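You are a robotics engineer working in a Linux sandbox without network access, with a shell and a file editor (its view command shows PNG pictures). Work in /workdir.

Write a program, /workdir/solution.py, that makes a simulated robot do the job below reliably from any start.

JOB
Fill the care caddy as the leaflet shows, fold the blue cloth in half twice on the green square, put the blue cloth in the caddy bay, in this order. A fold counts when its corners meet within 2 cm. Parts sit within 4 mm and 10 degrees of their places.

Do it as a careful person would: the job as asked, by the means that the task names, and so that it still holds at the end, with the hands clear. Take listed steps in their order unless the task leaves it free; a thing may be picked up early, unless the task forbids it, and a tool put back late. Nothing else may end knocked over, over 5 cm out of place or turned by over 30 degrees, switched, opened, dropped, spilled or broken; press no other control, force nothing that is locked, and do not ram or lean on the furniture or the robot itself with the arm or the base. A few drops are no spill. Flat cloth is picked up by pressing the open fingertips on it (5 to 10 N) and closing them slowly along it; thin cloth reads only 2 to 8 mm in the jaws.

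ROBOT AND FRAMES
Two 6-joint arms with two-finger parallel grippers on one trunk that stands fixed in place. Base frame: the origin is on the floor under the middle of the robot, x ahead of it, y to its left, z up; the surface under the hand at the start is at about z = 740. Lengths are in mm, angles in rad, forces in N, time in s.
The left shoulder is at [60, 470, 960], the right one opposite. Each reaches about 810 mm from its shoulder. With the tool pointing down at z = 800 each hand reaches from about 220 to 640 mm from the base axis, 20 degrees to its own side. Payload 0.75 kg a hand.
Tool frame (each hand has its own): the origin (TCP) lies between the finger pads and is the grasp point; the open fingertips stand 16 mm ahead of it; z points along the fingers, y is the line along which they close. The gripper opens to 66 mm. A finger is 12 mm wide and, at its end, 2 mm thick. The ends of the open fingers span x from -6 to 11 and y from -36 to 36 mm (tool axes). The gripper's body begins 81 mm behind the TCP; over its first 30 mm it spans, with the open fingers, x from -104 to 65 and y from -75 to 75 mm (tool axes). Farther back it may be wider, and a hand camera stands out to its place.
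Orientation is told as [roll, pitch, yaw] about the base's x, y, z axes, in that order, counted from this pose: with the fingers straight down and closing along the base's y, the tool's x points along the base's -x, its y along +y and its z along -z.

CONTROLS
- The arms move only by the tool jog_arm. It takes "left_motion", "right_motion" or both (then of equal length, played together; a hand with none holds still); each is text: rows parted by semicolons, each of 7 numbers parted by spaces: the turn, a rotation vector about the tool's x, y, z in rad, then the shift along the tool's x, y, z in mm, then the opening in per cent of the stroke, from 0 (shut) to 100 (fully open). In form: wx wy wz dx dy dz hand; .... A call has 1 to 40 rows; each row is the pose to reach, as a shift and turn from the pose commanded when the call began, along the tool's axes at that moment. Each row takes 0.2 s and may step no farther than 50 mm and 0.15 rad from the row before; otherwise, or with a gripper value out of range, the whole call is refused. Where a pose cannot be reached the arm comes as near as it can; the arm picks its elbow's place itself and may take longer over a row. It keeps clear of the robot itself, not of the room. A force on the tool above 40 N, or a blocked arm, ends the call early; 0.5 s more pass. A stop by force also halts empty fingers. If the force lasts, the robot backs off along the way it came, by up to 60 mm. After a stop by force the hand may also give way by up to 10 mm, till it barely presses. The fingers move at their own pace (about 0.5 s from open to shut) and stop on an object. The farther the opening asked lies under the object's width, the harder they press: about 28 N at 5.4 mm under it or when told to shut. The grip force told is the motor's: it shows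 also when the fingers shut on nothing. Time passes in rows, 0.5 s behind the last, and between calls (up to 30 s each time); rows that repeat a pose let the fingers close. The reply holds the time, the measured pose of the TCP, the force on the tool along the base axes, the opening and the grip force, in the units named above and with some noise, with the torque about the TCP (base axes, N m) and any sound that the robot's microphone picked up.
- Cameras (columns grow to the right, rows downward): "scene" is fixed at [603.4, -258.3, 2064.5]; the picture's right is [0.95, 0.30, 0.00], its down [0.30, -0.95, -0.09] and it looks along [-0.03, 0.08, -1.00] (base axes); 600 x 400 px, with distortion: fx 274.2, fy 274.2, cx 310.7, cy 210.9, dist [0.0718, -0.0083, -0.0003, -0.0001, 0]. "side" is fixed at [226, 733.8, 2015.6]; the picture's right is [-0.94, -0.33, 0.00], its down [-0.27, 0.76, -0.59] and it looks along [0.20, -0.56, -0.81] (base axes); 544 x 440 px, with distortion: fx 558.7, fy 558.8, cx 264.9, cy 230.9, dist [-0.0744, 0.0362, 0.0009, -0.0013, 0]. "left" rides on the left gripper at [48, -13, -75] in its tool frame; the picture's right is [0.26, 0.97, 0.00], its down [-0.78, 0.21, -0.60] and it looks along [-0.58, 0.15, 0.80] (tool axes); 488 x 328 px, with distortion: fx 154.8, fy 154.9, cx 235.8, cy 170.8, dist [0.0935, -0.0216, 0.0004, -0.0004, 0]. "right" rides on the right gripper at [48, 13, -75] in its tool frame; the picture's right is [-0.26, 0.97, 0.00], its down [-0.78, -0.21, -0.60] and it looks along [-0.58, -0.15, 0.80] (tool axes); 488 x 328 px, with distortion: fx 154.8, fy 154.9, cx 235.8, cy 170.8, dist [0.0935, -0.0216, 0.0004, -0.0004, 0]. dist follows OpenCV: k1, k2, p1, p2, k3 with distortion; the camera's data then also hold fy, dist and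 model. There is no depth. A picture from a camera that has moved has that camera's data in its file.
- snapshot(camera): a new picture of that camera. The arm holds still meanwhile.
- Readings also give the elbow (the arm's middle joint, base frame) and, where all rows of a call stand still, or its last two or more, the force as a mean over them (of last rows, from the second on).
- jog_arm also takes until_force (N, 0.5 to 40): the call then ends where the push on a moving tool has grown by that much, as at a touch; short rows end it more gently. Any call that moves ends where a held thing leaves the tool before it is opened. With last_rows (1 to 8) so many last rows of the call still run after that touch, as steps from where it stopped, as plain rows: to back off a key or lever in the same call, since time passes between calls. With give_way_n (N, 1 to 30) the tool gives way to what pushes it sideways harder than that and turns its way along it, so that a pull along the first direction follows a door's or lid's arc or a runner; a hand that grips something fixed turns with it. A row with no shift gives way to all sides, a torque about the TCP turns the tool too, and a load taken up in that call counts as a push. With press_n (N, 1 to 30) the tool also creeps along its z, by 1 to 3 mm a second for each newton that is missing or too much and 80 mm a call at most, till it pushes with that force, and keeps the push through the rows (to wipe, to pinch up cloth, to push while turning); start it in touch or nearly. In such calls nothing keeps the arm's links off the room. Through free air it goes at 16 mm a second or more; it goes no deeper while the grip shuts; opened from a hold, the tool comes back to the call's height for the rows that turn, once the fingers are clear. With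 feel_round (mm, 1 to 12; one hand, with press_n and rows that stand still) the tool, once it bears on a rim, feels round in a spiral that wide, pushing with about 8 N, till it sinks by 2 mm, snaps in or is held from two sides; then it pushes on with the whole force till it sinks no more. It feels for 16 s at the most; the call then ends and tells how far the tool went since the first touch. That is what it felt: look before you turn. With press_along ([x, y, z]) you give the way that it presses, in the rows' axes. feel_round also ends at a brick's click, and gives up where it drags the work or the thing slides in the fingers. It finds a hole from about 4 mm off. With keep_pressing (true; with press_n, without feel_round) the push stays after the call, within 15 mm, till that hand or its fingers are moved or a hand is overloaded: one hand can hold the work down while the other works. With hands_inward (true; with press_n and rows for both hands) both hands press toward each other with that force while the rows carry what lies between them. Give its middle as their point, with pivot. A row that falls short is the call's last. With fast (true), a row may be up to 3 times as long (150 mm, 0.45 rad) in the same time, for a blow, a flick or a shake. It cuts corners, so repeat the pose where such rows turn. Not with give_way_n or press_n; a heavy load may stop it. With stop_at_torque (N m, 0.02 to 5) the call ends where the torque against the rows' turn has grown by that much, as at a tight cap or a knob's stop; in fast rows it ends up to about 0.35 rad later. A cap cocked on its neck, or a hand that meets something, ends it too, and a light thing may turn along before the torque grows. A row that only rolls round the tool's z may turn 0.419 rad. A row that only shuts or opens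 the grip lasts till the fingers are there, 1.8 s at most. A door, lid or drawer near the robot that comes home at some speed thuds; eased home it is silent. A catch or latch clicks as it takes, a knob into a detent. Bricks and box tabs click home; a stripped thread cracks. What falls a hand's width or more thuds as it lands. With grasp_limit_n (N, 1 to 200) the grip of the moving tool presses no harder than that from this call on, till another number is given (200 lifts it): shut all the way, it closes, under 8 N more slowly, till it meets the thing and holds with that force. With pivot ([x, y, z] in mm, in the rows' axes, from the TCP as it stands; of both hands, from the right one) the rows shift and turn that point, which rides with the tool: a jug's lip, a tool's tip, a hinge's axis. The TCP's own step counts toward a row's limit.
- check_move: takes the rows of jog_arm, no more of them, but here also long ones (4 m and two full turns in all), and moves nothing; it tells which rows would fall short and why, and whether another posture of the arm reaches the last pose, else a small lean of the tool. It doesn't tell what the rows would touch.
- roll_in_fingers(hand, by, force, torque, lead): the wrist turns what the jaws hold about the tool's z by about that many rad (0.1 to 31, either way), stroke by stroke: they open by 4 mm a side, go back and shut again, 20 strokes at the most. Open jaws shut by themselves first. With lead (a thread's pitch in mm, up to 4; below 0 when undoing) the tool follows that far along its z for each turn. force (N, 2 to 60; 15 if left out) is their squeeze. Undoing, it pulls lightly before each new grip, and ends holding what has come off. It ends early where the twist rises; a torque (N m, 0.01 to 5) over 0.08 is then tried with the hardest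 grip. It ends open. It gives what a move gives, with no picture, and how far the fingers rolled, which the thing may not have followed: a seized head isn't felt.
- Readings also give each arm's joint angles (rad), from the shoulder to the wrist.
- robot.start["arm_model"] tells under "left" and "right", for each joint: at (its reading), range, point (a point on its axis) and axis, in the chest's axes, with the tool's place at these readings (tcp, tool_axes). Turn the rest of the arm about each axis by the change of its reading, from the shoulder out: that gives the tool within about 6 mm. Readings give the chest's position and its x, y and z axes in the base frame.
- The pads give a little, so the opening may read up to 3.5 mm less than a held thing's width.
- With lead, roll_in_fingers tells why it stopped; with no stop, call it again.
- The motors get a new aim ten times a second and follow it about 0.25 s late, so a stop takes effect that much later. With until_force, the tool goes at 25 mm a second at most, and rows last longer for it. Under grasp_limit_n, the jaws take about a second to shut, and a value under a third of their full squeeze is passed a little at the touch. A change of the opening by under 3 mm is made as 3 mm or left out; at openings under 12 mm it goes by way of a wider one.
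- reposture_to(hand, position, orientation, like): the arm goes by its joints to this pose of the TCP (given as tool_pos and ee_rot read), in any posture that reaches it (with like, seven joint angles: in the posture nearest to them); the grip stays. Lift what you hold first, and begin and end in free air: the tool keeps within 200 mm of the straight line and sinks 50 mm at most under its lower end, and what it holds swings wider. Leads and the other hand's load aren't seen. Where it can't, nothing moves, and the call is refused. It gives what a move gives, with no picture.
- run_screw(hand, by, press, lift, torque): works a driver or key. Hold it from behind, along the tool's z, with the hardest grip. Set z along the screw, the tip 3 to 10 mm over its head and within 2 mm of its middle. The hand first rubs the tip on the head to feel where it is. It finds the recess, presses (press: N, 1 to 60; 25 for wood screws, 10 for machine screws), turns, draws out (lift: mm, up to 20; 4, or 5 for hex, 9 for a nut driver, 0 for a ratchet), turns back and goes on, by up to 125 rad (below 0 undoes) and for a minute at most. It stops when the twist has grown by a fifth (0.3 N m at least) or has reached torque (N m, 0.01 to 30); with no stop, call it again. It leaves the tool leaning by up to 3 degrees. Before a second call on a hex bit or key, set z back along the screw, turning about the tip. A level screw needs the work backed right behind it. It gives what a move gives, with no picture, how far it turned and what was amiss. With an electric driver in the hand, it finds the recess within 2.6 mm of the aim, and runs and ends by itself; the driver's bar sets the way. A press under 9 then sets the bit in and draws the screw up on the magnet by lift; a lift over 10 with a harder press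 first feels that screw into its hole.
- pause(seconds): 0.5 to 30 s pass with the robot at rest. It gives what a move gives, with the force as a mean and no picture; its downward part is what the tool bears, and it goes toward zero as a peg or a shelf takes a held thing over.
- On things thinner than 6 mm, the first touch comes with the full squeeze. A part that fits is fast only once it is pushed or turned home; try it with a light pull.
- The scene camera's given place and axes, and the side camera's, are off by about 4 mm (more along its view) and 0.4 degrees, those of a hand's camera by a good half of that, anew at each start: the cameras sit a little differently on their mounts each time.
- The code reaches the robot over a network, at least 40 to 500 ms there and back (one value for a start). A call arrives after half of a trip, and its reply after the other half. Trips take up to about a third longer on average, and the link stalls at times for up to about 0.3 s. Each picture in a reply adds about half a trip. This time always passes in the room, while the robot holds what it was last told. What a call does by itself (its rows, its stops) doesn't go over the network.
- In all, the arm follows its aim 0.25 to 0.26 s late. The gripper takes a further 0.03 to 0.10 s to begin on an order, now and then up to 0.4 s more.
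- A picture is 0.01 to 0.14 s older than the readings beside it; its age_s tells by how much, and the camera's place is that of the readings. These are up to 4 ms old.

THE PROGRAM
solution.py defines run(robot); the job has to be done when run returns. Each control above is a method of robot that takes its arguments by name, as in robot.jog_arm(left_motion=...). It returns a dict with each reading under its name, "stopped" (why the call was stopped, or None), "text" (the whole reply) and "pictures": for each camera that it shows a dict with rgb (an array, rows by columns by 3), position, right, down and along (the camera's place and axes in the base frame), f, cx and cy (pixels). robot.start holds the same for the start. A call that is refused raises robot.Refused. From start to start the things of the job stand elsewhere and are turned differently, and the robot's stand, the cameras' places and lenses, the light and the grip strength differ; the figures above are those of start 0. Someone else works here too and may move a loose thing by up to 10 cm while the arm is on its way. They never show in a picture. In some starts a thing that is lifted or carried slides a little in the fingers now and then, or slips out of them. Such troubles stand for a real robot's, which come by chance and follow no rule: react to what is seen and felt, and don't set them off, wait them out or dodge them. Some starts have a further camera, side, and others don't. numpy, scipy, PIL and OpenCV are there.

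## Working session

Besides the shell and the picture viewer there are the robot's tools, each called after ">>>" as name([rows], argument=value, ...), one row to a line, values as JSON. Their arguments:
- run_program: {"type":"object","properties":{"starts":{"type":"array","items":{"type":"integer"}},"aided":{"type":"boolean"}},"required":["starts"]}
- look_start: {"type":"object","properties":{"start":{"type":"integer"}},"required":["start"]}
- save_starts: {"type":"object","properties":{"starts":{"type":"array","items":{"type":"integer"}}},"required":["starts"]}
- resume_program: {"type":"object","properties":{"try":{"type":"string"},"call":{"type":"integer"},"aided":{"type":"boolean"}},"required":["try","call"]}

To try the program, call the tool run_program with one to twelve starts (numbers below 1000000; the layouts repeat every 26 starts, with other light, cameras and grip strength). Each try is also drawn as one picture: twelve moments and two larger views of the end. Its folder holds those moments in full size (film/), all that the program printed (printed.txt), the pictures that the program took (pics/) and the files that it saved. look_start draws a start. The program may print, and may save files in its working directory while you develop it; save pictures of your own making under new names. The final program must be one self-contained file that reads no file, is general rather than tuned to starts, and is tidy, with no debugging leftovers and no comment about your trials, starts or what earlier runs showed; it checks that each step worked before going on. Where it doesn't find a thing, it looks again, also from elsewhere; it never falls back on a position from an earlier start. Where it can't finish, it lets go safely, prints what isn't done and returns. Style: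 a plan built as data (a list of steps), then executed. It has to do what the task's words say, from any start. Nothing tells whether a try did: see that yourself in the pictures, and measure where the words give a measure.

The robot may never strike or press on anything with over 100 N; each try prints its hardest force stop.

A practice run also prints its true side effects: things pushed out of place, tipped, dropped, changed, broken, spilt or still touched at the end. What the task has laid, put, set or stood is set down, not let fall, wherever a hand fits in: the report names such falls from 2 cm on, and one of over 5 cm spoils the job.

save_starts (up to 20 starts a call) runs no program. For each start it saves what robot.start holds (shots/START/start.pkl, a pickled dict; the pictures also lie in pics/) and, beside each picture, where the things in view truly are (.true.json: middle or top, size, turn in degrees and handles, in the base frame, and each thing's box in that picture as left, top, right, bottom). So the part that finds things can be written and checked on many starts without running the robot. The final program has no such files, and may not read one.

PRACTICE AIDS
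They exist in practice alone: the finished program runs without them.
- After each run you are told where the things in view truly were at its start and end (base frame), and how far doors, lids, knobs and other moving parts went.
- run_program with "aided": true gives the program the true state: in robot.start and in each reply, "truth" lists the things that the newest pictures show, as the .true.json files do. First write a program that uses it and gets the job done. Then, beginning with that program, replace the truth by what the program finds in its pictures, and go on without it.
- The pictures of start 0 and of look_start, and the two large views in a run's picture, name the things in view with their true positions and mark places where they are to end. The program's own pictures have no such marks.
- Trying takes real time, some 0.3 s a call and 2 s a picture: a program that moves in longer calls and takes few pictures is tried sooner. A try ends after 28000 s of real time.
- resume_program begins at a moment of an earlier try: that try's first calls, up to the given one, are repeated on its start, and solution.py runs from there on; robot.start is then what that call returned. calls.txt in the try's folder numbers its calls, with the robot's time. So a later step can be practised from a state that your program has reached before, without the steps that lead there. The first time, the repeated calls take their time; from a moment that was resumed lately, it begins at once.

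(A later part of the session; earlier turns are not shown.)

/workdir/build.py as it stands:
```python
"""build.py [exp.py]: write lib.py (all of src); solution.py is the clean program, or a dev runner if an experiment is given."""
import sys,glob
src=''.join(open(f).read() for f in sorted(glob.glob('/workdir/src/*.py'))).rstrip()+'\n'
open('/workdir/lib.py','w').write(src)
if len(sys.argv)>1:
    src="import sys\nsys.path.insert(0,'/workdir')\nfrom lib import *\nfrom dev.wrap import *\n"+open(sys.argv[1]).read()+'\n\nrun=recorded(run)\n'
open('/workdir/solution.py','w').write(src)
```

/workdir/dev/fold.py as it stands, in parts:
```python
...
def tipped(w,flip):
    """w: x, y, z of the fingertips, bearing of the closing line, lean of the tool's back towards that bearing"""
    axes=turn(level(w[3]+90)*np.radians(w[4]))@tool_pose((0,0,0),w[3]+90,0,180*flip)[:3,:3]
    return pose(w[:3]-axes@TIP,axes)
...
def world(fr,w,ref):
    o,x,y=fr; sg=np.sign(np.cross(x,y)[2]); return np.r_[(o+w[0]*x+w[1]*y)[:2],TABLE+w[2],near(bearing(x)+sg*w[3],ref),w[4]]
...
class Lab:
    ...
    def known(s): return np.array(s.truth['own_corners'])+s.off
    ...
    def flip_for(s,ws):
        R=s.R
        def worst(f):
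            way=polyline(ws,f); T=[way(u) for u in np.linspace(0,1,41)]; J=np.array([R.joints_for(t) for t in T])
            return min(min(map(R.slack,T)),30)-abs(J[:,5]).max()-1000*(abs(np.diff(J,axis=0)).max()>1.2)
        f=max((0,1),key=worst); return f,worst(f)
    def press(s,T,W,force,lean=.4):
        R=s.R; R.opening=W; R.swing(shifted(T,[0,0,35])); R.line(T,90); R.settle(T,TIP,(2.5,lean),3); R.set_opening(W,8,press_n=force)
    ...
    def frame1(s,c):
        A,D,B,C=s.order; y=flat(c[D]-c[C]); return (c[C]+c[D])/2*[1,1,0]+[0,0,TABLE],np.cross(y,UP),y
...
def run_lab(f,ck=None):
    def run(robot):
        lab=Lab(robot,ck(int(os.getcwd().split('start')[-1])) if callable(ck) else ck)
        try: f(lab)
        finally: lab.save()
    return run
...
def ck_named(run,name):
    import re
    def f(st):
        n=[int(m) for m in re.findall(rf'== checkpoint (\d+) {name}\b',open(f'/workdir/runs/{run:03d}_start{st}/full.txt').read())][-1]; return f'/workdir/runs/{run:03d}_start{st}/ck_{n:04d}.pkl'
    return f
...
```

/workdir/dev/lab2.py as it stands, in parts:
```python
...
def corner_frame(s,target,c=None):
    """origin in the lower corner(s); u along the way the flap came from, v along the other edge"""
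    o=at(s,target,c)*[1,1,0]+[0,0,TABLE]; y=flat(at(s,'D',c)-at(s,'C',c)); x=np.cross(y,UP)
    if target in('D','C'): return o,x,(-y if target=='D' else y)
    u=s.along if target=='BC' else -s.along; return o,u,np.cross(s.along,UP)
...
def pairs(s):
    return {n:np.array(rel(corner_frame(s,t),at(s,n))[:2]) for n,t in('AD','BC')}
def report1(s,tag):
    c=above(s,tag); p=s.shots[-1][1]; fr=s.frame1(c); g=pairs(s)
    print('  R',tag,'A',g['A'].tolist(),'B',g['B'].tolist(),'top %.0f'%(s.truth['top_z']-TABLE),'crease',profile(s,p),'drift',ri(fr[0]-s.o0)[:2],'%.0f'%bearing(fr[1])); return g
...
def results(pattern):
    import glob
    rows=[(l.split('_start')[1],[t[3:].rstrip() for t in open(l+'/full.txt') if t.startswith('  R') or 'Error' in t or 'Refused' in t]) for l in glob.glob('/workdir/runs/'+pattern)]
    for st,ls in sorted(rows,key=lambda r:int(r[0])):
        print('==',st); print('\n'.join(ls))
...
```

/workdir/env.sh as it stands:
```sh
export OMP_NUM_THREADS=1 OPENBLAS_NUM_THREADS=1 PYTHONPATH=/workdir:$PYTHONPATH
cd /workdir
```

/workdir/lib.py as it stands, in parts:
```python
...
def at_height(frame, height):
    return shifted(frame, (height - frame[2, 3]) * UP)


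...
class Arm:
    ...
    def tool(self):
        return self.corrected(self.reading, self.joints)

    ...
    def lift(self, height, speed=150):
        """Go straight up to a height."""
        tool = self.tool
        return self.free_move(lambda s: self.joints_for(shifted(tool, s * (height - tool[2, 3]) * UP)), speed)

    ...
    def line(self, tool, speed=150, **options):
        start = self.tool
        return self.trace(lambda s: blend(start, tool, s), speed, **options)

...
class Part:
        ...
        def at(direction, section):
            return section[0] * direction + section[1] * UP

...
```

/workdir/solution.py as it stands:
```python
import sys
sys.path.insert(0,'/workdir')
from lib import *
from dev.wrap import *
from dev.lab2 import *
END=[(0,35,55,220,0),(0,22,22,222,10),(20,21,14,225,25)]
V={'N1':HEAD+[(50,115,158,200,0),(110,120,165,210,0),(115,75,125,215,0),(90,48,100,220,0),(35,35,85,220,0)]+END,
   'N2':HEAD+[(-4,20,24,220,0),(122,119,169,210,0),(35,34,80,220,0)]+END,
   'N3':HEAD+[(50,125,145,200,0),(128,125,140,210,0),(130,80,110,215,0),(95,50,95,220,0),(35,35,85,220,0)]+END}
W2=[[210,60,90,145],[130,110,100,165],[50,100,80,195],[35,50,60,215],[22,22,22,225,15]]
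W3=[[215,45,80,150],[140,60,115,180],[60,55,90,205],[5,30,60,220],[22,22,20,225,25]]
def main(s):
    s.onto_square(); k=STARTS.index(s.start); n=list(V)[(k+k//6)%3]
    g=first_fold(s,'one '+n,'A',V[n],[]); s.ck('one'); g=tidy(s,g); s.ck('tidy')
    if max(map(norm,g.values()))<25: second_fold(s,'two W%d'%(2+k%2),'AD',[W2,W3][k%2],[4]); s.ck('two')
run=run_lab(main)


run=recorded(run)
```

```bash
cd /workdir; cat src/00_head.py src/10_geometry.py src/20_arm.py src/25_gripper.py
```

```text
"""Fill the care caddy, fold the blue cloth twice on the green square and lay it in the caddy's bay.

Lengths are in mm and poses are 4 x 4 matrices in the base frame, unless a name says otherwise.
"""
import copy
import itertools
from dataclasses import dataclass, field

import cv2
import numpy as np
from scipy import ndimage
from scipy.optimize import least_squares
from scipy.spatial.transform import Rotation

TABLE = 740.0                     # height of the table top
DECK = TABLE + 20                 # height of the caddy's top face
FLOOR = TABLE + 4                 # height of the floor of its bay and pockets
UP = np.array([0.0, 0.0, 1.0])


class Trouble(Exception):
    """A step did not work out."""


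# ---------------------------------------------------------------- geometry

def turn(vector):
    return cv2.Rodrigues(np.asarray(vector, float))[0]


def turn_vector(matrix):
    return Rotation.from_matrix(matrix[:3, :3]).as_rotvec()


def pose(point=(0, 0, 0), axes=None):
    result = np.eye(4)
    result[:3, 3] = point
    if axes is not None:
        result[:3, :3] = axes
    return result


def flat_pose(x, y, yaw, z=TABLE):
    return pose([x, y, z], turn([0, 0, yaw]))


def inverse(frame):
    return pose(-frame[:3, :3].T @ frame[:3, 3], frame[:3, :3].T)


def apply(frame, points):
    return np.asarray(points, float) @ frame[:3, :3].T + frame[:3, 3]


def shifted(frame, shift):
    return pose(frame[:3, 3] + shift, frame[:3, :3])


def at_height(frame, height):
    return shifted(frame, (height - frame[2, 3]) * UP)


def carried(tool, before, after, point=(0, 0, 0)):
    """The tool's pose once the frame it holds has that point and its z axis as in the other frame, by the least turn."""
    across = np.cross(before[:3, 2], after[:3, 2])
    swing = turn(unit(across) * np.arctan2(norm(across), before[:3, 2] @ after[:3, 2]))
    return pose(apply(after, point), swing) @ shifted(tool, -apply(before, point))


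def blend(first, second, share):
    axes = turn(share * turn_vector(second[:3, :3] @ first[:3, :3].T)) @ first[:3, :3]
    return pose(first[:3, 3] + share * (second[:3, 3] - first[:3, 3]), axes)


def unit(vectors):
    vectors = np.asarray(vectors, float)
    return vectors / np.maximum(np.linalg.norm(vectors, axis=-1, keepdims=True), 1e-9)


def norm(vector):
    return float(np.linalg.norm(vector))


def bearing(vector):
    """Direction of a vector seen from above, in degrees."""
    return float(np.degrees(np.arctan2(vector[1], vector[0])))


def level(degrees):
    """The horizontal unit vector with that bearing."""
    return np.array([np.cos(np.radians(degrees)), np.sin(np.radians(degrees)), 0.0])


def circle(count):
    angles = np.arange(count) * 2 * np.pi / count
    return np.c_[np.cos(angles), np.sin(angles), np.zeros(count)]


FINGERS_DOWN = np.diag([-1.0, 1.0, -1.0])


def tool_pose(point, heading, tilt=0.0, spin=0.0):
    """Fingers down, then leaning by tilt towards the heading and spun about themselves (degrees)."""
    axes = Rotation.from_euler("ZYZ", [heading, -tilt, spin], degrees=True).as_matrix()
    return pose(point, axes @ FINGERS_DOWN)


# ---------------------------------------------------------------- arms

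UPPER_ARM, FOREARM, HAND = 305.85, 300.0, 199.7
UPPER_ARM_RISE = 1.3748           # elevation of the upper arm at joint reading zero
STROKE = 66.0                     # opening of the gripper
JOINTS = [0, 1, 3, 4, 5, 6]       # the robot lists a seventh joint that does not move
SAG = np.radians([0.0, -0.22, -0.17, 0.0, 0.0, 0.0])        # how far a joint's aim has to lead it,
FRICTION = np.radians([0.17, 0.55, 0.3, 0.3, 0.2, 0.28])    # for its load and in the way it moves
AGILITY = np.radians([0.3, 0.07, 0.14, 0.8, 0.8, 0.8])      # how much of a fine correction each joint takes on
MAX_ROWS = 40


class Arm:
    """One arm: its kinematics, the errors of its readings, and its motions in true coordinates."""

    def __init__(self, robot, name):
        self.robot, self.name = robot, name
        self.sign = 1 if name == "right" else -1
        model = robot.start["arm_model"][name]
        self.shoulder = np.round(robot.start["chest position"], -1) + model["point"][1]
        self.limits = np.array(model["range"])[JOINTS]
        self.errors = np.zeros(15)      # joint offsets, shift of the base, shift and turn of the camera
        self.opening, self.snapped = STROKE, False
        self.drag = 4.0                 # what friction alone reads as an upward force while the tool sinks
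        self.white = white_of(robot.start["pictures"][name]["rgb"])
        self.take_readings(robot.start)
        self.command, self.doubt = self.reading, 0.2
        self.mount = self.told_mount = inverse(self.reading) @ camera_pose(robot.start["pictures"][name])

    def take_readings(self, reply):
        axes = Rotation.from_euler("xyz", reply[f"{self.name}_ee_rot"]).as_matrix() @ FINGERS_DOWN
        self.reading = pose(reply[f"{self.name}_tool_pos"], axes)
        self.joints = np.array(reply[f"{self.name}_joint angles"])[JOINTS]
        self.width = reply[f"{self.name}_gripper_width"]
        self.force = np.array(reply[f"{self.name}_contact_force"])
        self.reply = reply

    def forward(self, joints):
        """The pose of the tool of a faultless arm at these joint angles."""
        sign = self.sign
        axes = turn([0, 0, sign * joints[0]])
        wrist = self.shoulder + axes @ turn([0, joints[1] - UPPER_ARM_RISE, 0])[:, 0] * UPPER_ARM
        axes = axes @ turn([0, joints[1] + joints[2] - np.pi / 2, 0])
        wrist = wrist + axes[:, 0] * FOREARM
        axes = axes @ turn([sign * joints[3], 0, 0]) @ turn([0, joints[4] + np.pi / 2, 0])
        axes = axes @ turn([0, 0, sign * joints[5]])
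        return pose(wrist + axes[:, 2] * HAND, axes)

    def backward(self, tool):
        """The joint angles of a faultless arm for this pose, stretched out if it is too far."""
        wrist = tool[:3, 3] - HAND * tool[:3, 2] - self.shoulder
        heading = np.arctan2(wrist[1], wrist[0])
        span = np.clip(norm(wrist), 60, UPPER_ARM + FOREARM - 1)
        rise = np.arctan2(wrist[2], np.hypot(wrist[0], wrist[1]))
        upper = rise + np.arccos((UPPER_ARM ** 2 + span ** 2 - FOREARM ** 2) / (2 * UPPER_ARM * span))
        fore = rise - np.arccos((FOREARM ** 2 + span ** 2 - UPPER_ARM ** 2) / (2 * FOREARM * span))
        axes = turn([0, 0, heading]) @ turn([0, -fore, 0])
        along, side, above = axes.T @ tool[:3, 2]
        roll, pitch = np.arctan2(side, -above), np.arccos(np.clip(along, -1, 1))
        rest = (axes @ turn([roll, 0, 0]) @ turn([0, pitch + np.pi / 2, 0])).T @ tool[:3, 0]
        shoulder = UPPER_ARM_RISE - upper
        return np.array([self.sign * heading, shoulder, np.pi / 2 - shoulder - fore,
                         self.sign * roll, pitch, self.sign * np.arctan2(rest[1], rest[0])])

    def true_pose(self, joints, errors=None):
        errors = self.errors if errors is None else errors
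        return shifted(self.forward(joints + errors[:6]), errors[6:9])

    def corrected(self, reading, joints, errors=None):
        """Where the tool truly is when it is read at this pose."""
        return self.true_pose(joints, errors) @ inverse(self.forward(joints)) @ reading

    def true_mount(self, errors=None):
        errors = self.errors if errors is None else errors
        return pose(self.mount[:3, 3] + errors[9:12], turn(errors[12:15]) @ self.mount[:3, :3])

    def joints_for(self, tool):
        """The joint readings at which the tool truly has this pose."""
        return self.backward(shifted(tool, -self.errors[6:9])) - self.errors[:6]

    @property
    def tool(self):
        return self.corrected(self.reading, self.joints)

    def heading_to(self, point):
        return bearing(np.asarray(point)[:2] - self.shoulder[:2])

    def slack(self, tool):
        """How far this pose is inside the arm's comfortable range (mm, or as much at the joints)."""
        joints = self.joints_for(tool)
        span = norm(tool[:3, 3] - HAND * tool[:3, 2] - self.shoulder - self.errors[6:9])
        room = min(np.min(joints - self.limits[:, 0]), np.min(self.limits[:, 1] - joints)) - 0.1
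        wrist = min(joints[4] - 0.3, 2.2 - abs(joints[3]))
        return min(592 - span, 150 * min(room, wrist))

    def jog(self, path, openings=None, **options):
        """Send the arm through these joint readings, one for each row."""
        openings = [self.opening] * len(path) if openings is None else list(openings)
        for first in range(0, len(path), MAX_ROWS):
            rows, back = [], inverse(self.command)
            for joints, opening in zip(path[first:first + MAX_ROWS], openings[first:]):
                goal = self.forward(joints)
                step = back @ goal
                rows.append(" ".join(f"{v:.4f}" for v in
                                     (*turn_vector(step), *step[:3, 3], 100 * opening / STROKE)))
            self.take_readings(self.robot.jog_arm(**{f"{self.name}_motion": ";".join(rows)}, **options))
            self.opening = opening
            self.snapped |= any(sound in self.reply["text"] for sound in ("snap", "click"))
            # Rows count from the robot's own aim, which it moves untold when it halts or presses.
            halted = self.reply["stopped"] or "out of reach" in self.reply["text"]
            self.command = self.reading if halted else goal
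            if "press_n" in options and not halted:
                sunk = self.reading[2, 3] - 1.8 * options["press_n"] - goal[2, 3]
                along = goal[:3, :3] @ options.get("press_along", UP)
                self.command = shifted(goal, along * sunk / along[2])
            self.doubt = 1.0 if halted or "press_n" in options else self.doubt
            if halted:
                return False
        return True

    def aim(self):
        return self.backward(self.command)

    def free_move(self, way, speed):
        """A move through free air; how far it ends from its goal tells where the robot's aim has got to."""
        arrived = self.follow(way, speed)
        if arrived:
            miss = self.reading @ inverse(self.forward(way(1)))
            self.command = blend(self.command, miss @ self.command, self.doubt)
            self.doubt = max(self.doubt / (1 + self.doubt), 0.2)
        return arrived

    def follow(self, way, speed, keep_lead=False, **options):
        """Move along way(0..1), which gives joint readings, easing in and out."""
        shares = np.linspace(0, 1, 41)
        samples = [self.forward(way(s)) for s in shares]
        times = np.cumsum([0] + [max(norm(b[:3, 3] - a[:3, 3]) / min(speed * 0.2, 44),
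                                     norm(turn_vector(b @ inverse(a))) / 0.125, 1e-6)
                                 for a, b in zip(samples, samples[1:])])
        count = int(np.ceil(times[-1])) + 3
        pace = np.minimum(np.minimum(np.arange(1, count + 1), np.arange(count, 0, -1)) / 2.5, 1)
        first_lead, path = self.aim() - way(0), []
        for row, s in enumerate(np.interp(np.cumsum(pace) / pace.sum(), times / times[-1], shares)):
            moving = np.clip((way(s) - way(max(s - 0.1, 0))) / np.radians(0.1), -1, 1)
            taken_up = 0 if keep_lead else min((row + 1) / 4, 1)
            path.append(way(s) + (1 - taken_up) * first_lead + taken_up * (SAG + moving * FRICTION))
        return self.jog(path, **options)

    def arc(self, first, last):
        """The shortest way of the joints between two poses, lifted where it would dip under its ends."""
        start, goal, heights = self.joints_for(first), self.joints_for(last), (first[2, 3], last[2, 3])

        def way(s):
            between = self.true_pose(start + s * (goal - start))
            return self.joints_for(shifted(between, UP * max(np.interp(s, (0, 1), heights) - between[2, 3], 0)))
        return way

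    def swing(self, tool, speed=220):
        return self.free_move(self.arc(self.tool, tool), speed)

    def lift(self, height, speed=150):
        """Go straight up to a height."""
        tool = self.tool
        return self.free_move(lambda s: self.joints_for(shifted(tool, s * (height - tool[2, 3]) * UP)), speed)

    def trace(self, way, speed=150, **options):
        """Move the tool through the poses way(0..1), beginning where it is."""
        return self.follow(lambda s: self.joints_for(way(s)), speed, **options)

    def line(self, tool, speed=150, **options):
        start = self.tool
        return self.trace(lambda s: blend(start, tool, s), speed, **options)

    def creep(self, shift, speed=30, **options):
        """Go on by a short straight step with the joints loaded as they are."""
        return self.line(shifted(self.tool, shift), speed, keep_lead=True, **options)

    def miss(self, tool, point, allowed, at=None):
        """How far the tool is from a pose: a point of it seen from above, and its axes, in shares of what is allowed."""
        at = self.tool if at is None else at
        across, lean = allowed
        return np.r_[(apply(tool, point) - apply(at, point))[:2] / across,
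                     np.degrees(turn_vector(tool @ inverse(at))) / [lean, lean, 2.0]]

    def steer(self, tool, point, allowed, sink=0.0):
        """One step against the miss, and down by sink; the wrist, which sticks least, does the most."""
        here = self.true_pose(self.joints)
        slopes = np.array([self.miss(tool, point, allowed, here) -
                           self.miss(tool, point, allowed, self.true_pose(self.joints + 1e-3 * step))
                           for step in np.diag(AGILITY)]).T / 1e-3
        change = AGILITY * (slopes.T @ np.linalg.solve(slopes @ slopes.T + 0.1 * np.eye(5), self.miss(tool, point, allowed)))
        change *= 0.85 * min(1, np.radians(3) / np.abs(change).max())
        if sink:
            there = self.true_pose(self.joints + change)
            change = self.joints_for(shifted(there, (apply(here, point) - apply(there, point) - sink)[2] * UP)) - self.joints
        way = np.sign(change) * (np.abs(change) > np.radians(0.06))
        lead = self.aim() - self.joints
        return self.jog([self.aim() + change + way * np.clip(0.6 * FRICTION - way * (lead - SAG), 0, 1.5 * FRICTION)])

    def settle(self, tool, point, allowed, tries=6):
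        """Work off what friction leaves of the miss; allowed holds mm across and degrees of lean."""
        for _ in range(tries):
            miss = self.miss(tool, point, allowed)
            if max(norm(miss[:2]), norm(miss[2:4]), abs(miss[4])) < 1:
                return True
            self.steer(tool, point, allowed)
        return False

    def lower(self, tool, point, allowed, push=4.0, step=4.0):
        """Steer down to a pose in short steps, until it is reached, something snaps or it takes more than push (N)."""
        def gap():
            return (apply(self.tool, point) - apply(tool, point))[2]

        for _ in range(int(gap() / step + push / 2) + 6):
            before = gap()
            if before < 1.0 or self.snapped or not self.steer(tool, point, allowed, min(before, step)):
                return
            print("      step gap %.1f drag %.1f" % (gap(), self.drag), (apply(self.tool, point) - apply(tool, point))[:2], self.force)
            if before - gap() > 0.6 * step:
                self.drag += 0.25 * np.clip(self.force[2] - self.drag, -2, 2)
            elif self.force[2] > self.drag + push:
                return

    def set_opening(self, opening, rows=1, **options):
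        openings = np.linspace(self.opening, opening, rows + 1)[1:]
        return self.jog([self.aim()] * rows, openings, **options)

    def look(self):
        return Picture(self.robot.snapshot(camera=self.name)["pictures"][self.name], self)


# ---------------------------------------------------------------- the gripper's shape and what it must keep off

FINGERTIP = 16.0
FINGER_SECTIONS = np.array([      # in the tool frame: z, least x, greatest x, inner face, outer face
    (FINGERTIP, -4, 9, 0, 3), (-28, -17, 21, 2, 19), (-40, -23, 29, 3, 25), (-56, -25, 29, 4, 26),
    (-60, -19, 22, 4, 25), (-81, -19, 22, 4, 23)], float)


def finger_corners(width, side):
    """The four corners of each cross-section of one finger."""
    return np.array([[(x, side * (width / 2 + y), z) for x in (low, high) for y in (inner, outer)]
                     for z, low, high, inner, outer in FINGER_SECTIONS])


def finger_mask(picture):
    """Where the fingers hide the room from their hand's camera."""
    mask = np.zeros(picture.size, np.uint8)
    for side in (-1, 1):
        sections = picture.pixels(apply(picture.tool, finger_corners(picture.width, side)))
        for pair in zip(sections, sections[1:]):
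            cv2.fillConvexPoly(mask, cv2.convexHull(np.vstack(pair).round().astype(np.int32)), 255)
    return cv2.dilate(mask, np.ones((5, 5), np.uint8))


def box_points(*ranges, spacing=16):
    axes = [np.linspace(low, high, int((high - low) / spacing) + 2) for low, high in ranges]
    points = np.stack(np.meshgrid(*axes), -1).reshape(-1, 3)
    return points[np.any((points == points.min(0)) | (points == points.max(0)), 1)]


HAND_POINTS = np.vstack([box_points((-25, 27), (-75, 75), (-102, -81)),                 # rail
                         box_points((-40, 25), (-30, 30), (-200, -102), spacing=30),    # motor and wrist
                         box_points((40, 65), (-24, 24), (-95, -70)),                   # camera
                         box_points((-108, -55), (-22, 22), (-140, -95), spacing=22)])  # bracket


def finger_points(width):
    """Points on the outer faces and the edges of both fingers."""
    points = []
    for side in (-1, 1):
        corners = finger_corners(width, side)
        corners = np.concatenate([corners, corners[:, 1::2].mean(1, keepdims=True)], 1)
        for first, second in zip(corners, corners[1:]):
            points += list(np.linspace(first, second, int((first[0, 2] - second[0, 2]) / 8) + 1, endpoint=False))
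    return np.vstack(points)


@dataclass
class Block:
    """A box to keep off, or with round set an upright cylinder in its frame."""
    frame: np.ndarray
    half: tuple
    round: bool = False

    def distance(self, points):
        local = np.abs(apply(inverse(self.frame), points))
        if self.round:
            local = np.stack([np.hypot(local[..., 0], local[..., 1]), local[..., 2]], -1)
        beyond = local - self.half
        return np.linalg.norm(np.maximum(beyond, 0), axis=-1) + np.minimum(beyond.max(-1), 0)


def clearance(points, blocks):
    return min(float(block.distance(points).min()) for block in blocks)


ROBOT_BLOCKS = [Block(pose([0, 0, 600]), (195, 700, 250)),
                *(Block(pose([60, y, 900]), (125, 130), round=True) for y in (470, -470))]
```

```bash
cd /workdir; cat src/30_picture.py src/55_bench.py; cat dev/wrap.py dev/view.py
```

```text
# ---------------------------------------------------------------- pictures

def camera_pose(data):
    u, _, vt = np.linalg.svd(np.array([data["right"], data["down"], data["along"]], float).T)
    return pose(data["position"], u @ vt)


def white_of(rgb):
    """How a camera renders the light grey of the table, judged from the pale things in one picture."""
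    pixels = rgb.reshape(-1, 3)[::5].astype(np.float32)
    bright, dim = pixels.max(1), pixels.min(1)
    pale = (bright - dim < 0.25 * bright) & (bright < 253)
    if pale.sum() < 200:
        return np.full(3, max(np.percentile(bright, 90), 60), np.float32)
    cast = np.median(pixels[pale & (dim >= np.percentile(dim[pale], 75))], 0)
    return np.float32(cast / cast.mean() * max(np.percentile(dim, 94), 120))


class Picture:
    """A picture with its camera, scaled to make the table white; one from a hand follows its arm's calibration."""

    def __init__(self, data, arm=None):
        self.focal = np.array([data["f"], data.get("fy", data["f"])], float)
        self.centre = np.array([data["cx"], data["cy"]], float) - 0.5
        self.dist = np.array(data.get("dist", np.zeros(5)), float)
        self.camera = camera_pose(data)
        self.arm = arm
        self.raw = data["rgb"]
        self.size = self.raw.shape[:2]
        if arm:
            self.reading, self.joints, self.width = self.camera @ inverse(arm.told_mount), arm.joints, arm.width
            self.update()
        else:
            self.hidden, self.rgb = np.zeros(self.size, np.uint8), self.raw / white_of(self.raw)

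    def update(self):
        self.tool = self.arm.corrected(self.reading, self.joints)
        self.camera = self.tool @ self.arm.true_mount()
        self.hidden, self.rgb = finger_mask(self), self.raw / self.arm.white

    @property
    def eye(self):
        return self.camera[:3, 3]

    def pixels(self, points, camera=None):
        local = apply(inverse(self.camera if camera is None else camera), points)
        depth = np.maximum(local[..., 2], 0.05 * np.hypot(local[..., 0], local[..., 1]) + 1e-6)
        x, y = local[..., 0] / depth, local[..., 1] / depth
        k1, k2, p1, p2, k3 = self.dist
        r2 = np.minimum(x * x + y * y, 3.6)
        gain = 1 + r2 * (k1 + r2 * (k2 + r2 * k3))
        bent = np.stack([x * gain + 2 * p1 * x * y + p2 * (r2 + 2 * x * x),
                         y * gain + p1 * (r2 + 2 * y * y) + 2 * p2 * x * y], -1)
        return bent * self.focal + self.centre

    def rays(self, pixels):
        flat = (np.asarray(pixels, float).reshape(-1, 2) - self.centre) / self.focal
        flat = cv2.undistortPointsIter(flat[:, None], np.eye(3), self.dist, None, None, (3, 30, 1e-9))[:, 0]
        return unit(np.c_[flat, np.ones(len(flat))] @ self.camera[:3, :3].T)

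    def on_plane(self, pixels, z):
        rays = self.rays(pixels)
        return self.eye + rays * (z - self.eye[2]) / np.minimum(rays[:, 2:], -1e-3)

    def sample(self, layer, pixels, outside=0.0):
        flat = pixels.reshape(-1, 2).astype(np.float32)
        count = len(flat)
        flat = np.resize(flat, (count // 1024 + 1, 1024, 2))
        values = cv2.remap(layer, flat, None, cv2.INTER_LINEAR, borderValue=(outside,) * 4)
        return values.reshape(-1, *layer.shape[2:])[:count].reshape(pixels.shape[:-1] + layer.shape[2:])

    def shows(self, pixels):
        return self.sample(self.hidden, pixels, 255) == 0

    def find_edges(self, edges, reach):
        """Look across each expected edge for the place where its colour signal falls off."""
        at = self.pixels(edges.points)
        along = self.pixels(edges.points + 0.1 * edges.tangents) - at
        across = unit(np.c_[-along[:, 1], along[:, 0]])
        across *= np.sign(np.sum(across * (self.pixels(edges.points + 0.1 * edges.normals) - at), 1))[:, None]
        steps = np.arange(-reach - 1.5, reach + 1.51, 0.25)
        probes = at[:, None] + across[:, None] * steps[:, None]
        signal = np.einsum("nsc,nc->ns", self.sample(self.rgb, probes), edges.colours[:, :3])
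        signal = np.maximum(signal + edges.colours[:, 3:], -0.03)
        fall = ndimage.gaussian_filter1d(signal[:, :-8] - signal[:, 8:], 1.5, axis=1)
        steps, rows = steps[4:-4], np.arange(len(at))
        peaks = np.zeros(fall.shape, bool)
        peaks[:, 1:-1] = (fall[:, 1:-1] >= fall[:, :-2]) & (fall[:, 1:-1] > fall[:, 2:])
        best = np.argmax(fall * peaks * np.exp(-0.5 * (steps / reach) ** 2), 1).clip(1, len(steps) - 2)
        before, peak, after = (fall[rows, best + k] for k in (-1, 0, 1))
        offset = steps[best] + 0.25 * np.clip(0.5 * (before - after) / np.minimum(before - 2 * peak + after, -1e-6), -1, 1)
        visible = self.shows(probes[:, ::3]).all(1)
        return EdgeHits(at + across * offset[:, None], across, visible, visible & peaks[rows, best] & (peak > 0.035))


@dataclass
class Edges:
    """Points on expected edges; each one's colour signal is higher behind its normal than ahead of it."""
    points: np.ndarray
    tangents: np.ndarray
    normals: np.ndarray
    colours: np.ndarray

    @staticmethod
    def of(points, tangents, normals, colour):
        shape = np.shape(points)
        return Edges(*(np.broadcast_to(np.asarray(a, float), shape) for a in (points, tangents, normals)),
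                     np.tile(SIGNALS[colour], (shape[0], 1)))

    @staticmethod
    def join(parts):
        return Edges(*(np.vstack(arrays) for arrays in zip(*(vars(part).values() for part in parts))))

    def moved(self, frame):
        axes = frame[:3, :3].T
        return Edges(apply(frame, self.points), self.tangents @ axes, self.normals @ axes, self.colours)

    def only(self, chosen):
        return Edges(*(array[chosen] for array in vars(self).values()))


@dataclass
class EdgeHits:
    pixels: np.ndarray
    across: np.ndarray
    visible: np.ndarray
    found: np.ndarray

    def misses(self, pixels):
        return np.sum((pixels - self.pixels) * self.across, 1)[self.found]


SIGNALS = {                       # weights of red, green, blue and one that make a colour stand out from the table
    "red": (1.0, -0.6, -0.4, 0), "yellow": (0.5, 0.5, -1.0, 0), "purple": (0.6, -1.1, 0.5, 0),
    "orange": (1.0, 0.0, -1.0, 0), "green": (-1.0, 1.3, -0.3, 0), "blue": (-0.6, -0.4, 1.0, 0),
    "dark": (-0.33, -0.34, -0.33, 1), "light": (0.33, 0.34, 0.33, 0),
}


def signal_of(rgb, colour):
    return rgb @ np.float32(SIGNALS[colour][:3]) + SIGNALS[colour][3]


def rim(centre, radius, colour, count=24):
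    around = circle(count)
    return Edges.of(np.asarray(centre) + radius * around, np.cross(UP, around), around, colour)


def rectangle(half_x, half_y, colour, spacing):
    sides = []
    for normal, depth, half in (((1, 0, 0), half_x, half_y), ((-1, 0, 0), half_x, half_y),
                                ((0, 1, 0), half_y, half_x), ((0, -1, 0), half_y, half_x)):
        tangent = np.cross(UP, normal)
        places = np.arange(-half + spacing / 2, half, spacing)[:, None]
        sides.append(Edges.of(depth * np.array(normal) + places * tangent, tangent, normal, colour))
    return Edges.join(sides)


def descend(misses, values, tolerance, rounds=2):
    """Robust least squares for values that are expected within about one of zero."""
    for _ in range(rounds):
        miss = misses(values)
        if not len(miss):
            break
        slopes = np.array([misses(values + 1e-3 * step) - miss for step in np.eye(len(values))]).T / 1e-3
        weights = 1 / (1 + (miss / (tolerance + np.median(np.abs(miss)))) ** 2) / max(tolerance, 1) ** 2
        normal = slopes.T @ (weights[:, None] * slopes) + np.eye(len(values))
        values = values - np.linalg.solve(normal, slopes.T @ (weights * miss) + values)
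    return values


def fit(edges_of, guess, pictures, spread, reaches, axes=np.eye(3)):
    """The pose near the guess at which a thing's edges lie on those in the pictures, and the share that then do.

    edges_of(eye) gives them in its own frame; spread tells how far it may be off along and about the axes (mm, degrees).
    """
    def frame_at(values):
        shift, twist = np.reshape(values * spread, (2, 3)) @ axes.T
        return pose(guess[:3, 3] + shift, turn(np.radians(twist)) @ guess[:3, :3])

    def misses(values):
        frame = frame_at(values)
        return np.concatenate([hits.misses(picture.pixels(apply(frame, points))) for picture, points, hits in terms])

    values = np.zeros(6)
    for reach in reaches:
        terms, frame = [], frame_at(values)
        for picture in pictures:
            edges = edges_of(apply(inverse(frame), picture.eye))
            terms.append((picture, edges.points, picture.find_edges(edges.moved(frame), reach)))
        values = descend(misses, values, reach / 4)
    visible = sum(hits.visible.sum() for _, _, hits in terms)
    return frame_at(values), np.sum(np.abs(misses(values)) < 0.8) / max(visible, 12)


# ---------------------------------------------------------------- what is known about the bench

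SEATS = {"lid": ("tub", 40.0), "cap": ("bottle", 70.0)}      # what they go on, and the height of their foot on it
LEAST_SCORE = {"cap": 0.68, "tub": 0.33, "bottle": 0.36}     # the agreement from which a part counts as found


class Bench:
    """The arms and the things on the table, as last seen."""

    def __init__(self, robot):
        self.robot = robot
        self.left, self.right = self.arms = Arm(robot, "left"), Arm(robot, "right")
        self.parts = make_parts()
        self.caddy = self.square = self.leaflet = self.busy = None

    def calibrate(self):
        calibration = calibrate(self.robot, self.left, self.right)
        self.caddy, self.square = calibration.caddy, calibration.square
        self.leaflet = leaflet_block(self.caddy)

    def use(self, arm):
        """Give the table to this arm."""
        if self.busy not in (None, arm):
            park(self.busy)
        self.busy = arm

    def goal(self, part):
        """The pose in which the leaflet shows the part."""
        if part.name in SEATS:
            seat, height = SEATS[part.name]
            return pose(apply(self.parts[seat].pose, height * UP))
        return self.caddy @ pose([*HOLES[part.name][:2], FLOOR - DECK])

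    def sight_caddy(self, picture):
        """The caddy's pose as this picture shows it; what is in the caddy is kept in step with it."""
        seen, share = fit(caddy_edges, self.caddy, [picture], (3, 3, 2, 0.3, 0.3, 0.7), (5, 3.5, 2.5, 1.5))
        print("   caddy %.2f" % share, (seen - self.caddy)[:3, 3], np.degrees(turn_vector(seen @ inverse(self.caddy))))
        if share < 0.25:
            return self.caddy
        change = flat_pose(*seen[:2, 3], np.radians(bearing(seen[:3, 0])), DECK) @ inverse(self.caddy)
        self.caddy = change @ self.caddy
        for part in self.parts.values():
            part.pose = change @ part.pose if part.home else part.pose
        return seen

    def loose(self):
        return [part for part in self.parts.values() if not part.home]

    def fixtures(self):
        return ROBOT_BLOCKS + [self.leaflet, Block(self.caddy @ pose(-10 * UP), (*CADDY_HALF, 10))]

    def blocks(self, *without):
        return self.fixtures() + [block for part in self.parts.values()
                                  if part.pose is not None and part not in without for block in part.blocks()]

    def grid(self):
        """Where loose parts are looked for."""
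        x, y = self.caddy[:2, 3]
        return table_grid((x - 252, x + 130), (y - 560, y + 190), 3, TABLE)

    def view(self, arm, target, **options):
        """A picture of the target, if this arm can get one."""
        tool = best_view(arm, target, self.fixtures(), **options)
        if tool is None:
            return []
        self.use(arm)
        rise(arm)
        arm.opening = STROKE
        arm.swing(tool)
        return [arm.look()]

    def find(self, part, pictures):
        """The part's pose on the table, if these pictures show it where nothing else is."""
        others = [block for other in self.parts.values() if other is not part and other.home for block in other.blocks()]
        for score, frame in search(part, pictures, self.grid()):
            if score > LEAST_SCORE.get(part.name, 0.5) and clearance(part.middle(frame), self.fixtures() + others) > 0:
                return frame
        return None

    def survey(self, wanted):
        """Find the loose parts anew; look on from elsewhere while the wanted one does not show."""
        rounds = (((-150, -340), (-150, -220), (-150, -100), (-150, 10), (-150, 110)),
                  ((-60, -430), (-70, -280), (-80, -140), (-190, -40), (-190, 70)))
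        pictures = []
        for part in self.loose():
            part.pose = None
        for spots, height, lean in zip(rounds, (TRAVEL + 85, TRAVEL + 20), (0.3, 0.1)):
            for x, y in spots:
                spot = apply(self.caddy, [x, y, TABLE - DECK])
                pictures += self.view(self.right if spot[1] < -30 else self.left, spot,
                                      height=height, sight=(lean, 0, -1), gazes=(8,))
            for part in self.loose():
                part.pose = self.find(part, pictures)
            if wanted.pose is not None:
                break
        for part in self.loose():
            if part.pose is not None and not part.upright:
                self.orient(part, pictures)

    def orient(self, part, pictures):
        """Make sure which end of a lying part is which, from views along its axis if need be."""
        for arm, end in itertools.product(sorted(self.arms, key=lambda arm: arm.sign * part.pose[1, 3]), (-1, 1)):
            if abs(right_way_round(part, part.pose, pictures)) > 0.6:
                break
            sight = end * part.pose[:3, 2] * (1.1 if part.name == "cap" else 0.3) - UP
            pictures = pictures + self.view(arm, part.middle(), height=TRAVEL - 20, sight=sight, gazes=(5, 20, 35))
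            part.pose, _ = fit(part.edges, part.pose, pictures[-1:], resting_spread(part.pose, 3), (4, 2.5, 1.5))
        if right_way_round(part, part.pose, pictures) < 0:
            part.pose = end_for_end(part, part.pose)


import pickle, time, sys, traceback, glob, os
import numpy as np
np.set_printoptions(linewidth=200,suppress=True,precision=1)
class Rec:
    def __init__(s,robot): s._r=robot; s.start=robot.start; s.Refused=robot.Refused; s.log=[]; s.base=0; s.truth={t['name']:t for t in robot.start.get('truth',[])}
    def __reduce__(s): return (dict,())
    def __getattr__(s,n):
        if n.startswith('_'): raise AttributeError(n)
        def call(**kw):
            r=getattr(s._r,n)(**kw); s.log.append((n,kw,r))
            for t in r.get('truth',[]) or []: s.truth[t['name']]=t
            extra=[l for l in r['text'].split('\n') if not l.startswith(('left_','right_','chest','clock','left joints','right joints','taken','stops so far'))]
            if extra or r['stopped']: print('   [%d]'%(s.base+len(s.log)),r['stopped'],extra)
            return r
        return call
    def checkpoint(s,state,name=''):
        import lib
        n=s.base+len(s.log); print(f'== checkpoint {n} {name}')
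        pickle.dump((n,state,s.truth,s.log[-1][2].get('clock')),open(f'ck_{n:04d}.pkl','wb'))
    def restore(s,path):
        s.base,state,s.truth,_=pickle.load(open(path,'rb')); return state
class Tee:
    """Everything goes to full.txt; only lines that are not indented (or all, with VERBOSE) go to the console."""
    def __init__(s,out): s.out=out; s.f=open('full.txt','w'); s.buf=''
    def write(s,t):
        s.f.write(t); s.f.flush(); s.buf+=t
        while '\n' in s.buf:
            l,s.buf=s.buf.split('\n',1)
            if VERBOSE[0] or not l.startswith((' ','==')) or l.startswith('  File'): s.out.write(l+'\n')
    def flush(s): s.out.flush()
VERBOSE=[False]
def recorded(f):
    def g(robot):
        r=Rec(robot); t=time.time(); out=sys.stdout; sys.stdout=Tee(out)
        try: f(r)
        except Exception: traceback.print_exc(file=sys.stdout)
        finally: pickle.dump((r.start,r.log),open('log.pkl','wb')); print(' calls %d wall %.0f cpu %.0f'%(len(r.log),time.time()-t,time.process_time())); sys.stdout=out
    return g
from lib import *
def bgr(p,gain=200,gam=.8): return (p.rgb[...,::-1].clip(0,9)**gam*gain).clip(0,255).astype(np.uint8).copy()
def grid(ims,cols,out='/workdir/v/a.png',sc=1):
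    ims=[cv2.resize(i,None,fx=sc,fy=sc,interpolation=cv2.INTER_AREA if sc<1 else cv2.INTER_CUBIC) for i in ims]
    H=max(i.shape[0] for i in ims);W=max(i.shape[1] for i in ims)
    ims=[cv2.copyMakeBorder(i,0,H-i.shape[0]+2,0,W-i.shape[1]+2,0) for i in ims]
    while len(ims)%cols: ims.append(ims[0]*0)
    cv2.imwrite(out,np.vstack([np.hstack(ims[i:i+cols]) for i in range(0,len(ims),cols)]))
def label(im,t,at=(3,12)): cv2.putText(im,str(t),at,0,.42,(0,0,0),3); cv2.putText(im,str(t),at,0,.42,(0,255,255),1); return im
def top(p,xr,yr,res=1.5,z=TABLE,gain=200):
    """view from above: x up, y to the left"""
    x,y=np.meshgrid(np.arange(xr[1],xr[0],-res),np.arange(yr[1],yr[0],-res),indexing='ij')
    uv=p.pixels(np.stack([x,y,x*0+z],-1)); im=p.sample(p.rgb,uv)*(0.3+0.7*p.shows(uv))[...,None]
    return (im[...,::-1].clip(0,9)**.8*gain).clip(0,255).astype(np.uint8).copy()
def top_px(P,xr,yr,res=1.5): return (int(round((yr[1]-P[1])/res)),int(round((xr[1]-P[0])/res)))
def overlay(p,part,F,half=40,sc=3,edges=True):
    u,v=p.pixels(apply(F,UP*min(part.height,60)/2)).round(); im=cv2.resize(cv2.getRectSubPix(bgr(p),(2*half+1,2*half+1),(float(u),float(v))),None,fx=sc,fy=sc,interpolation=cv2.INTER_CUBIC)
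    if edges:
        e=part.edges(apply(inverse(F),p.eye)).moved(F); h=p.find_edges(e,1.5); at=p.pixels(e.points); ok=h.found&(abs(np.sum((at-h.pixels)*h.across,1))<1)
        for q,o in zip((at-[u,v]+half+.5)*sc-.5,ok): cv2.circle(im,tuple(q.round().astype(int).tolist()),1,(255,0,0) if o else (0,0,255),-1)
    return im
def from_truth(cal,truth,p): return apply(cal.caddy@inverse(flat_pose(*truth['care caddy']['centre'][:2],0,DECK)),p)
```

```bash
cd /workdir; . ./env.sh; python -c "
from dev.lab2 import *
results('079_*')" | cut -c1-190
```

```text
== 1
 one N1 A [-9, 7] B [-17, 23] top 30 crease [132, 126, 124, 124, 126, 128, 130] drift [8, 11] 3
 fixB w1.8 A [-11, 8] B [-6, -4] top 19 crease [132, 128, 128, 128, 130, 134, 138] drift [6, 12] 4
 fixA w2.1 A [-1, 7] B [-9, 0] top 20 crease [136, 130, 130, 130, 130, 132, 134] drift [6, 16] 2
   w 3.8 in hand [[2, -3, 2], [3, -5, 12]] slack 27
 two W2 spread 11/21 z [19, 8, 1, 1] top 32 open 0.3 ADBC [[7,-3,19],[5,2,8],[0,-6,1],[0,6,1]] drift [0, -1]
== 5
 one N2 A [-8, 4] B [-21, 0] top 19 crease [130, 126, 126, 126, 128, 126, 126] drift [12, 14] -4
 fixB w2.1 A [-10, 6] B [-8, -1] top 19 crease [130, 126, 126, 126, 130, 126, 126] drift [10, 8] -3
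   w 2.3 in hand [[9, -8, 8], [0, 0, 11]] slack 29
 two W3 spread 31/34 z [14, 5, 1, 1] top 25 open 0.32 ADBC [[-16,-18,14],[-18,-6,5],[0,-8,1],[0,8,1]] drift [11, 3]
== 7
 one N3 A [6, 7] B [107, 41] top 39 crease [66, 94, 110, 124, 128, 124, 122] drift [6, 13] -4
== 8
 one N1 A [-4, 16] B [-3, 11] top 33 crease [136, 128, 126, 124, 126, 136, 138] drift [10, 10] -3
 fixA w2.1 A [2, 1] B [-3, 9] top 28 crease [138, 130, 126, 126, 126, 132, 134] drift [8, 14] -3
   w 2.4 in hand [[-5, 4, 14], [-5, 4, 12]] slack 29
 two W3 spread 18/21 z [12, 7, 1, 1] top 43 open 0.29 ADBC [[-15,-7,12],[-12,-2,7],[2,-4,1],[-2,4,1]] drift [-7, -1]
== 18
 one N2 A [18, 17] B [-1, -8] top 31 crease [122, 126, 126, 128, 132, 138, 136] drift [1, 20] -3
 fixA w2.0 A [17, 24] B [-1, -7] top 24 crease [122, 122, 124, 130, 134, 138, 136] drift [-6, 33] -3
 fixA w2.2 A [10, 17] B [-1, -6] top 20 crease [126, 124, 126, 128, 132, 138, 138] drift [-14, 46] -1
 fixA w2.0 A [2, 16] B [-4, -4] top 18 crease [126, 122, 124, 126, 130, 136, 138] drift [-22, 58] -1
   w 2.8 in hand [[-3, -1, 4], [-9, 10, 12]] slack 8
 two W2 spread 29/36 z [22, 24, 3, 1] top 62 open 0.26 ADBC [[0,9,22],[-8,27,24],[-3,-1,3],[3,1,1]] drift [-13, -4]
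== 24
 one N3 A [1, 10] B [97, 29] top 37 crease [70, 96, 112, 124, 128, 124, 122] drift [4, 12] 1
== 27
 one N2 A [-12, 10] B [-30, 9] top 17 crease [126, 124, 124, 128, 130, 124, 122] drift [9, 27] -6
 fixB w2.0 A [-19, 18] B [-6, -8] top 18 crease [124, 126, 126, 126, 130, 130, 136] drift [5, 21] -6
 fixA w2.5 A [-7, 16] B [-13, 0] top 20 crease [128, 124, 126, 128, 130, 128, 130] drift [6, 39] -9
 fixB w2.0 A [-9, 15] B [-11, 13] top 20 crease [126, 124, 124, 124, 126, 124, 126] drift [8, 38] -7
   w 2.2 in hand [[15, -14, 22], [-2, 2, 13]] slack 16
 two W2 spread 21/22 z [13, 7, 1, 1] top 39 open 0.3 ADBC [[7,-8,13],[0,12,7],[0,-7,1],[0,7,1]] drift [6, -4]
== 31
 one N3 A [9, 19] B [-1, 28] top 44 crease [66, 108, 122, 126, 136, 142, 140] drift [0, 12] 1
 fixB w1.9 A [7, 20] B [15, -1] top 41 crease [64, 102, 116, 126, 134, 140, 138] drift [-2, 11] 1
 fixB w1.9 A [9, 18] B [-20, -7] top 33 crease [62, 98, 108, 124, 124, 122, 124] drift [0, 6] 2
 fixB w2.4 A [10, 17] B [-15, -10] top 32 crease [62, 98, 108, 124, 124, 122, 128] drift [2, 4] 4
   w 3.2 in hand [[2, -3, 21], [-6, 5, -1]] slack 25
 two W3 spread 35/35 z [1, 18, 1, 1] top 38 open 0.26 ADBC [[-24,-11,1],[-18,12,18],[-6,-7,1],[6,7,1]] drift [4, -2]
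== 33
 one N1 A [-14, 9] B [-30, 39] top 35 crease [128, 126, 124, 124, 128, 126, 122] drift [14, 15] -6
 fixB w1.7 A [-19, 16] B [13, -6] top 22 crease [124, 128, 128, 128, 130, 132, 136] drift [10, 10] -6
 fixA w2.0 A [-5, 4] B [-11, 4] top 21 crease [136, 130, 130, 130, 130, 130, 132] drift [8, 24] -7
   w 3.1 in hand [[3, -4, 2], [-2, 3, 8]] slack 19
 two W2 spread 22/27 z [17, 11, 1, 1] top 41 open 0.29 ADBC [[14,13,17],[1,16,11],[2,-6,1],[-2,6,1]] drift [-1, -4]
== 34
 one N2 A [-4, 6] B [-17, 0] top 20 crease [134, 130, 130, 130, 130, 130, 132] drift [0, 10] -5
 fixB w1.9 A [-5, 6] B [-18, -3] top 21 crease [136, 130, 130, 128, 128, 126, 128] drift [-4, 4] -5
 fixB w2.0 A [-4, 7] B [-13, -6] top 21 crease [136, 130, 130, 128, 128, 126, 128] drift [-7, -2] -4
 fixB w7.8 A [-4, 7] B [-18, -2] top 21 crease [136, 130, 130, 128, 126, 126, 128] drift [-8, -2] -5
   w 2.9 in hand [[1, -4, 3], [-8, 8, 7]] slack 29
 two W3 spread 33/45 z [23, 31, 1, 1] top 41 open 0.28 ADBC [[-15,-4,23],[-4,25,31],[-3,-8,1],[3,8,1]] drift [-6, 1]
== 44
 one N3 A [-2, 4] B [-8, 1] top 19 crease [136, 130, 130, 130, 130, 132, 136] drift [10, 16] -3
   w 3.2 in hand [[2, -6, 9], [2, -5, 12]] slack 20
 two W2 spread 9/17 z [15, 6, 2, 1] top 28 open 0.28 ADBC [[4,-4,15],[1,-2,6],[0,-4,2],[0,4,1]] drift [1, -1]
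== 50
 one N1 A [-12, 15] B [-21, 31] top 37 crease [126, 124, 124, 122, 124, 124, 122] drift [3, 22] -3
 fixB w2.2 A [-14, 19] B [-10, 6] top 30 crease [124, 122, 122, 122, 122, 124, 128] drift [8, 20] 0
 fixA w2.2 A [-2, 2] B [-12, 7] top 20 crease [134, 126, 126, 124, 124, 124, 126] drift [6, 26] -1
 fixB w2.5 A [-5, 8] B [5, -4] top 18 crease [132, 126, 126, 126, 126, 130, 134] drift [6, 26] -0
   w 2.8 in hand [[2, 1, 4], [-2, 5, 9]] slack 29
 two W3 spread 33/36 z [16, 12, 1, 1] top 23 open 0.31 ADBC [[-23,-9,16],[-16,2,12],[-9,0,1],[9,0,1]] drift [-7, -9]
```

```bash
cd /workdir; for s in 1 5 27 33 34 44; do echo $s $(grep "== checkpoint" runs/079_start$s/full.txt | cut -c15-); done; ls sim; grep -n -i "fric" sim/*.py | head -10
cat > exp/r1.py <<'E'
from dev.lab2 import *
def rub(s,n,p,d,closing,force=3,W=60,z=None):
    """press on the flap at p (corner frame of n) and drag by d"""
    R=s.R; fr=corner_frame(s,{'A':'D','B':'C'}[n]); a=world(fr,[*p,12,closing,0],0); b=world(fr,[p[0]+d[0],p[1]+d[1],12,closing,0],a[3]); f,_=s.flip_for([a,b])
    s.press(tipped(a,f),W,force,.6); t0=s.tip(); F0=R.force; s.now('pressed'); g0=pairs(s)
    R.line(at_height(tipped(b,f),R.tool[2,3]),25,press_n=force); s.now('dragged'); g1=pairs(s); t1=s.tip()
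    print('tip',rel(fr,t0),rel(fr,t1),F0,R.force,'gaps',g0,g1,'bottom',rel(fr,at(s,{'A':'D','B':'C'}[n]))); R.lift(800,100); report1(s,'rub')
def main(s):
    s.o0=s.frame1(s.known())[0]; VERBOSE[0]=True
    rub(s,'B',(105,45),(16,0),90,2)
    rub(s,'B',(60,45),(16,0),90,4)
    rub(s,'B',(30,45),(-16,0),90,4)
run=run_lab(main,ck_named(79,'one'))
E
sed -i 's/^from dev.lab2 import \*/from dev.lab2 import *\nfrom dev.wrap import VERBOSE/' exp/r1.py; . ./env.sh; python build.py exp/r1.py
```

```text
1 60 one 80 tidy 93 two
5 69 one 79 tidy 92 two
27 68 one 98 tidy 110 two
33 68 one 90 tidy 103 two
34 62 one 92 tidy 105 two
44 60 one 60 tidy 73 two
cloth.py
cma.py
ep044.pkl
ep2.pkl
epall.pkl
episodes.pkl
episodes.py
eps.py
f2.log
fast.py
fit.py
fit2.py
fit3.pkl
fit3.py
fit4.py
fit4f2.pkl
fit4l0.pkl
fold.py
g.py
g15.log
g17.log
g2.log
g3.log
grid1.py
grid2.py
jit.py
l0.log
o1.py
o1_corner.pkl
o2.pkl
o2.py
o3.pkl
o3.py
o4.py
o4H.pkl
o4S.pkl
o5.py
o5one.pkl
o5two.pkl
o6.py
o6mid.pkl
o6quarter.pkl
o7.py
o7a.pkl
o7b.pkl
o8.py
o8a.pkl
o8b.pkl
o9.py
o9o1.log
o9o1.pkl
o9u1.log
o9u1.pkl
par2.pkl
pool1.pkl
pool1.py
pool2.pkl
pool3.pkl
pool4.py
pool4_0.pkl
pool4_1.pkl
pool5.pkl
pool5.py
real.py
s1.py
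slow.pkl
slow.py
t1.py
t2.py
t3.py
t4.py
t5.py
t6.py
u1.pkl
u1.py
w1.py
w2.py
sim/cloth.py:36:        d=d*(BK[k]*(1.+h*h*hard)/(1.+h*soft))+e2*min(0.12,bdamp+BK[k]*bfric/sqrt(sq(e2)+1e-14))
sim/cloth.py:41:        d=d*(FK[k]*(1.+sq(d)*fhard))+e2*min(0.2,bdamp+FK[k]*bfric/sqrt(sq(e2)+1e-14))
sim/cloth.py:71:DEFAULT=dict(flap=0.,fhard=0.,thick=2.,soft=0.,bfric=0.,spread=.9,hard=1.2,stretch=100,squash=.0035,push=.2,mode=0,ell=16,twist=.5,shear=.15,mu=.39,mucc=1.12,air=3.5,bdamp=.0023)
sim/cloth.py:108:        s.j.set(reach2=(CELL*.75+9.7)**2,soft=p['soft'],bfric=p['bfric'],spread=p['spread']*CELL,hard=p['hard'],nflap=len(F),fhard=p['fhard']/CELL**2,nedge=len(E),nbend=len(B),fade=1-p['air']*dt,grav=[0,0,-9810*dt*dt],bdamp=p['bdamp']*dt/.0005,thick=p['thick'],mu=p['mu'],mucc=p['mucc'],up=[0,0,1],plane=[1,1,0],ninner=5,nouter=round(s.frame/dt/5),cap=1000*dt,shove=60*dt)
sim/fit3.py:4:K=dict(ell=(14,.3),hard=(.3,1.),spread=(.3,1.),soft=(1,1.),bfric=(.6,1.),shear=(.15,1.),squash=(.005,1.),push=(.2,.7),mu=(.4,.25),mucc=(1.,.3),twist=(.5,.35),air=(3.,.4))
sim/fit4.py:4:BASE=dict(shear=(.02,1.5),squash=(.004,1.2),push=(.1,1.2),mu=(.4,.3),mucc=(.9,.4),air=(2.5,.6),bdamp=(.002,.8),bfric=(.15,1),twist=(.3,.8),thick=(2.2,.2))
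sim/g.py:52:                 bfric=.1+.6*u,soft=2*u*np.exp(.4*n[7]),hard=1.1-.7*u,air=3,push=.15,mode=k%4)
sim/g.py:54:    p,cnt,arr=_cfg[k]; c.p=p; c.j.set(**{q:int(v) for q,v in cnt.items()},mu=p['mu'],mucc=p['mucc'],spread=p['spread']*CELL,**{q:p[q] for q in('bfric','soft','hard')})
sim/pool5.py:14:        if seed<16: print(seed,'bfric %.2f ell %.0f'%(c.p['bfric'],c.p['ell']),' | '.join(out))
```

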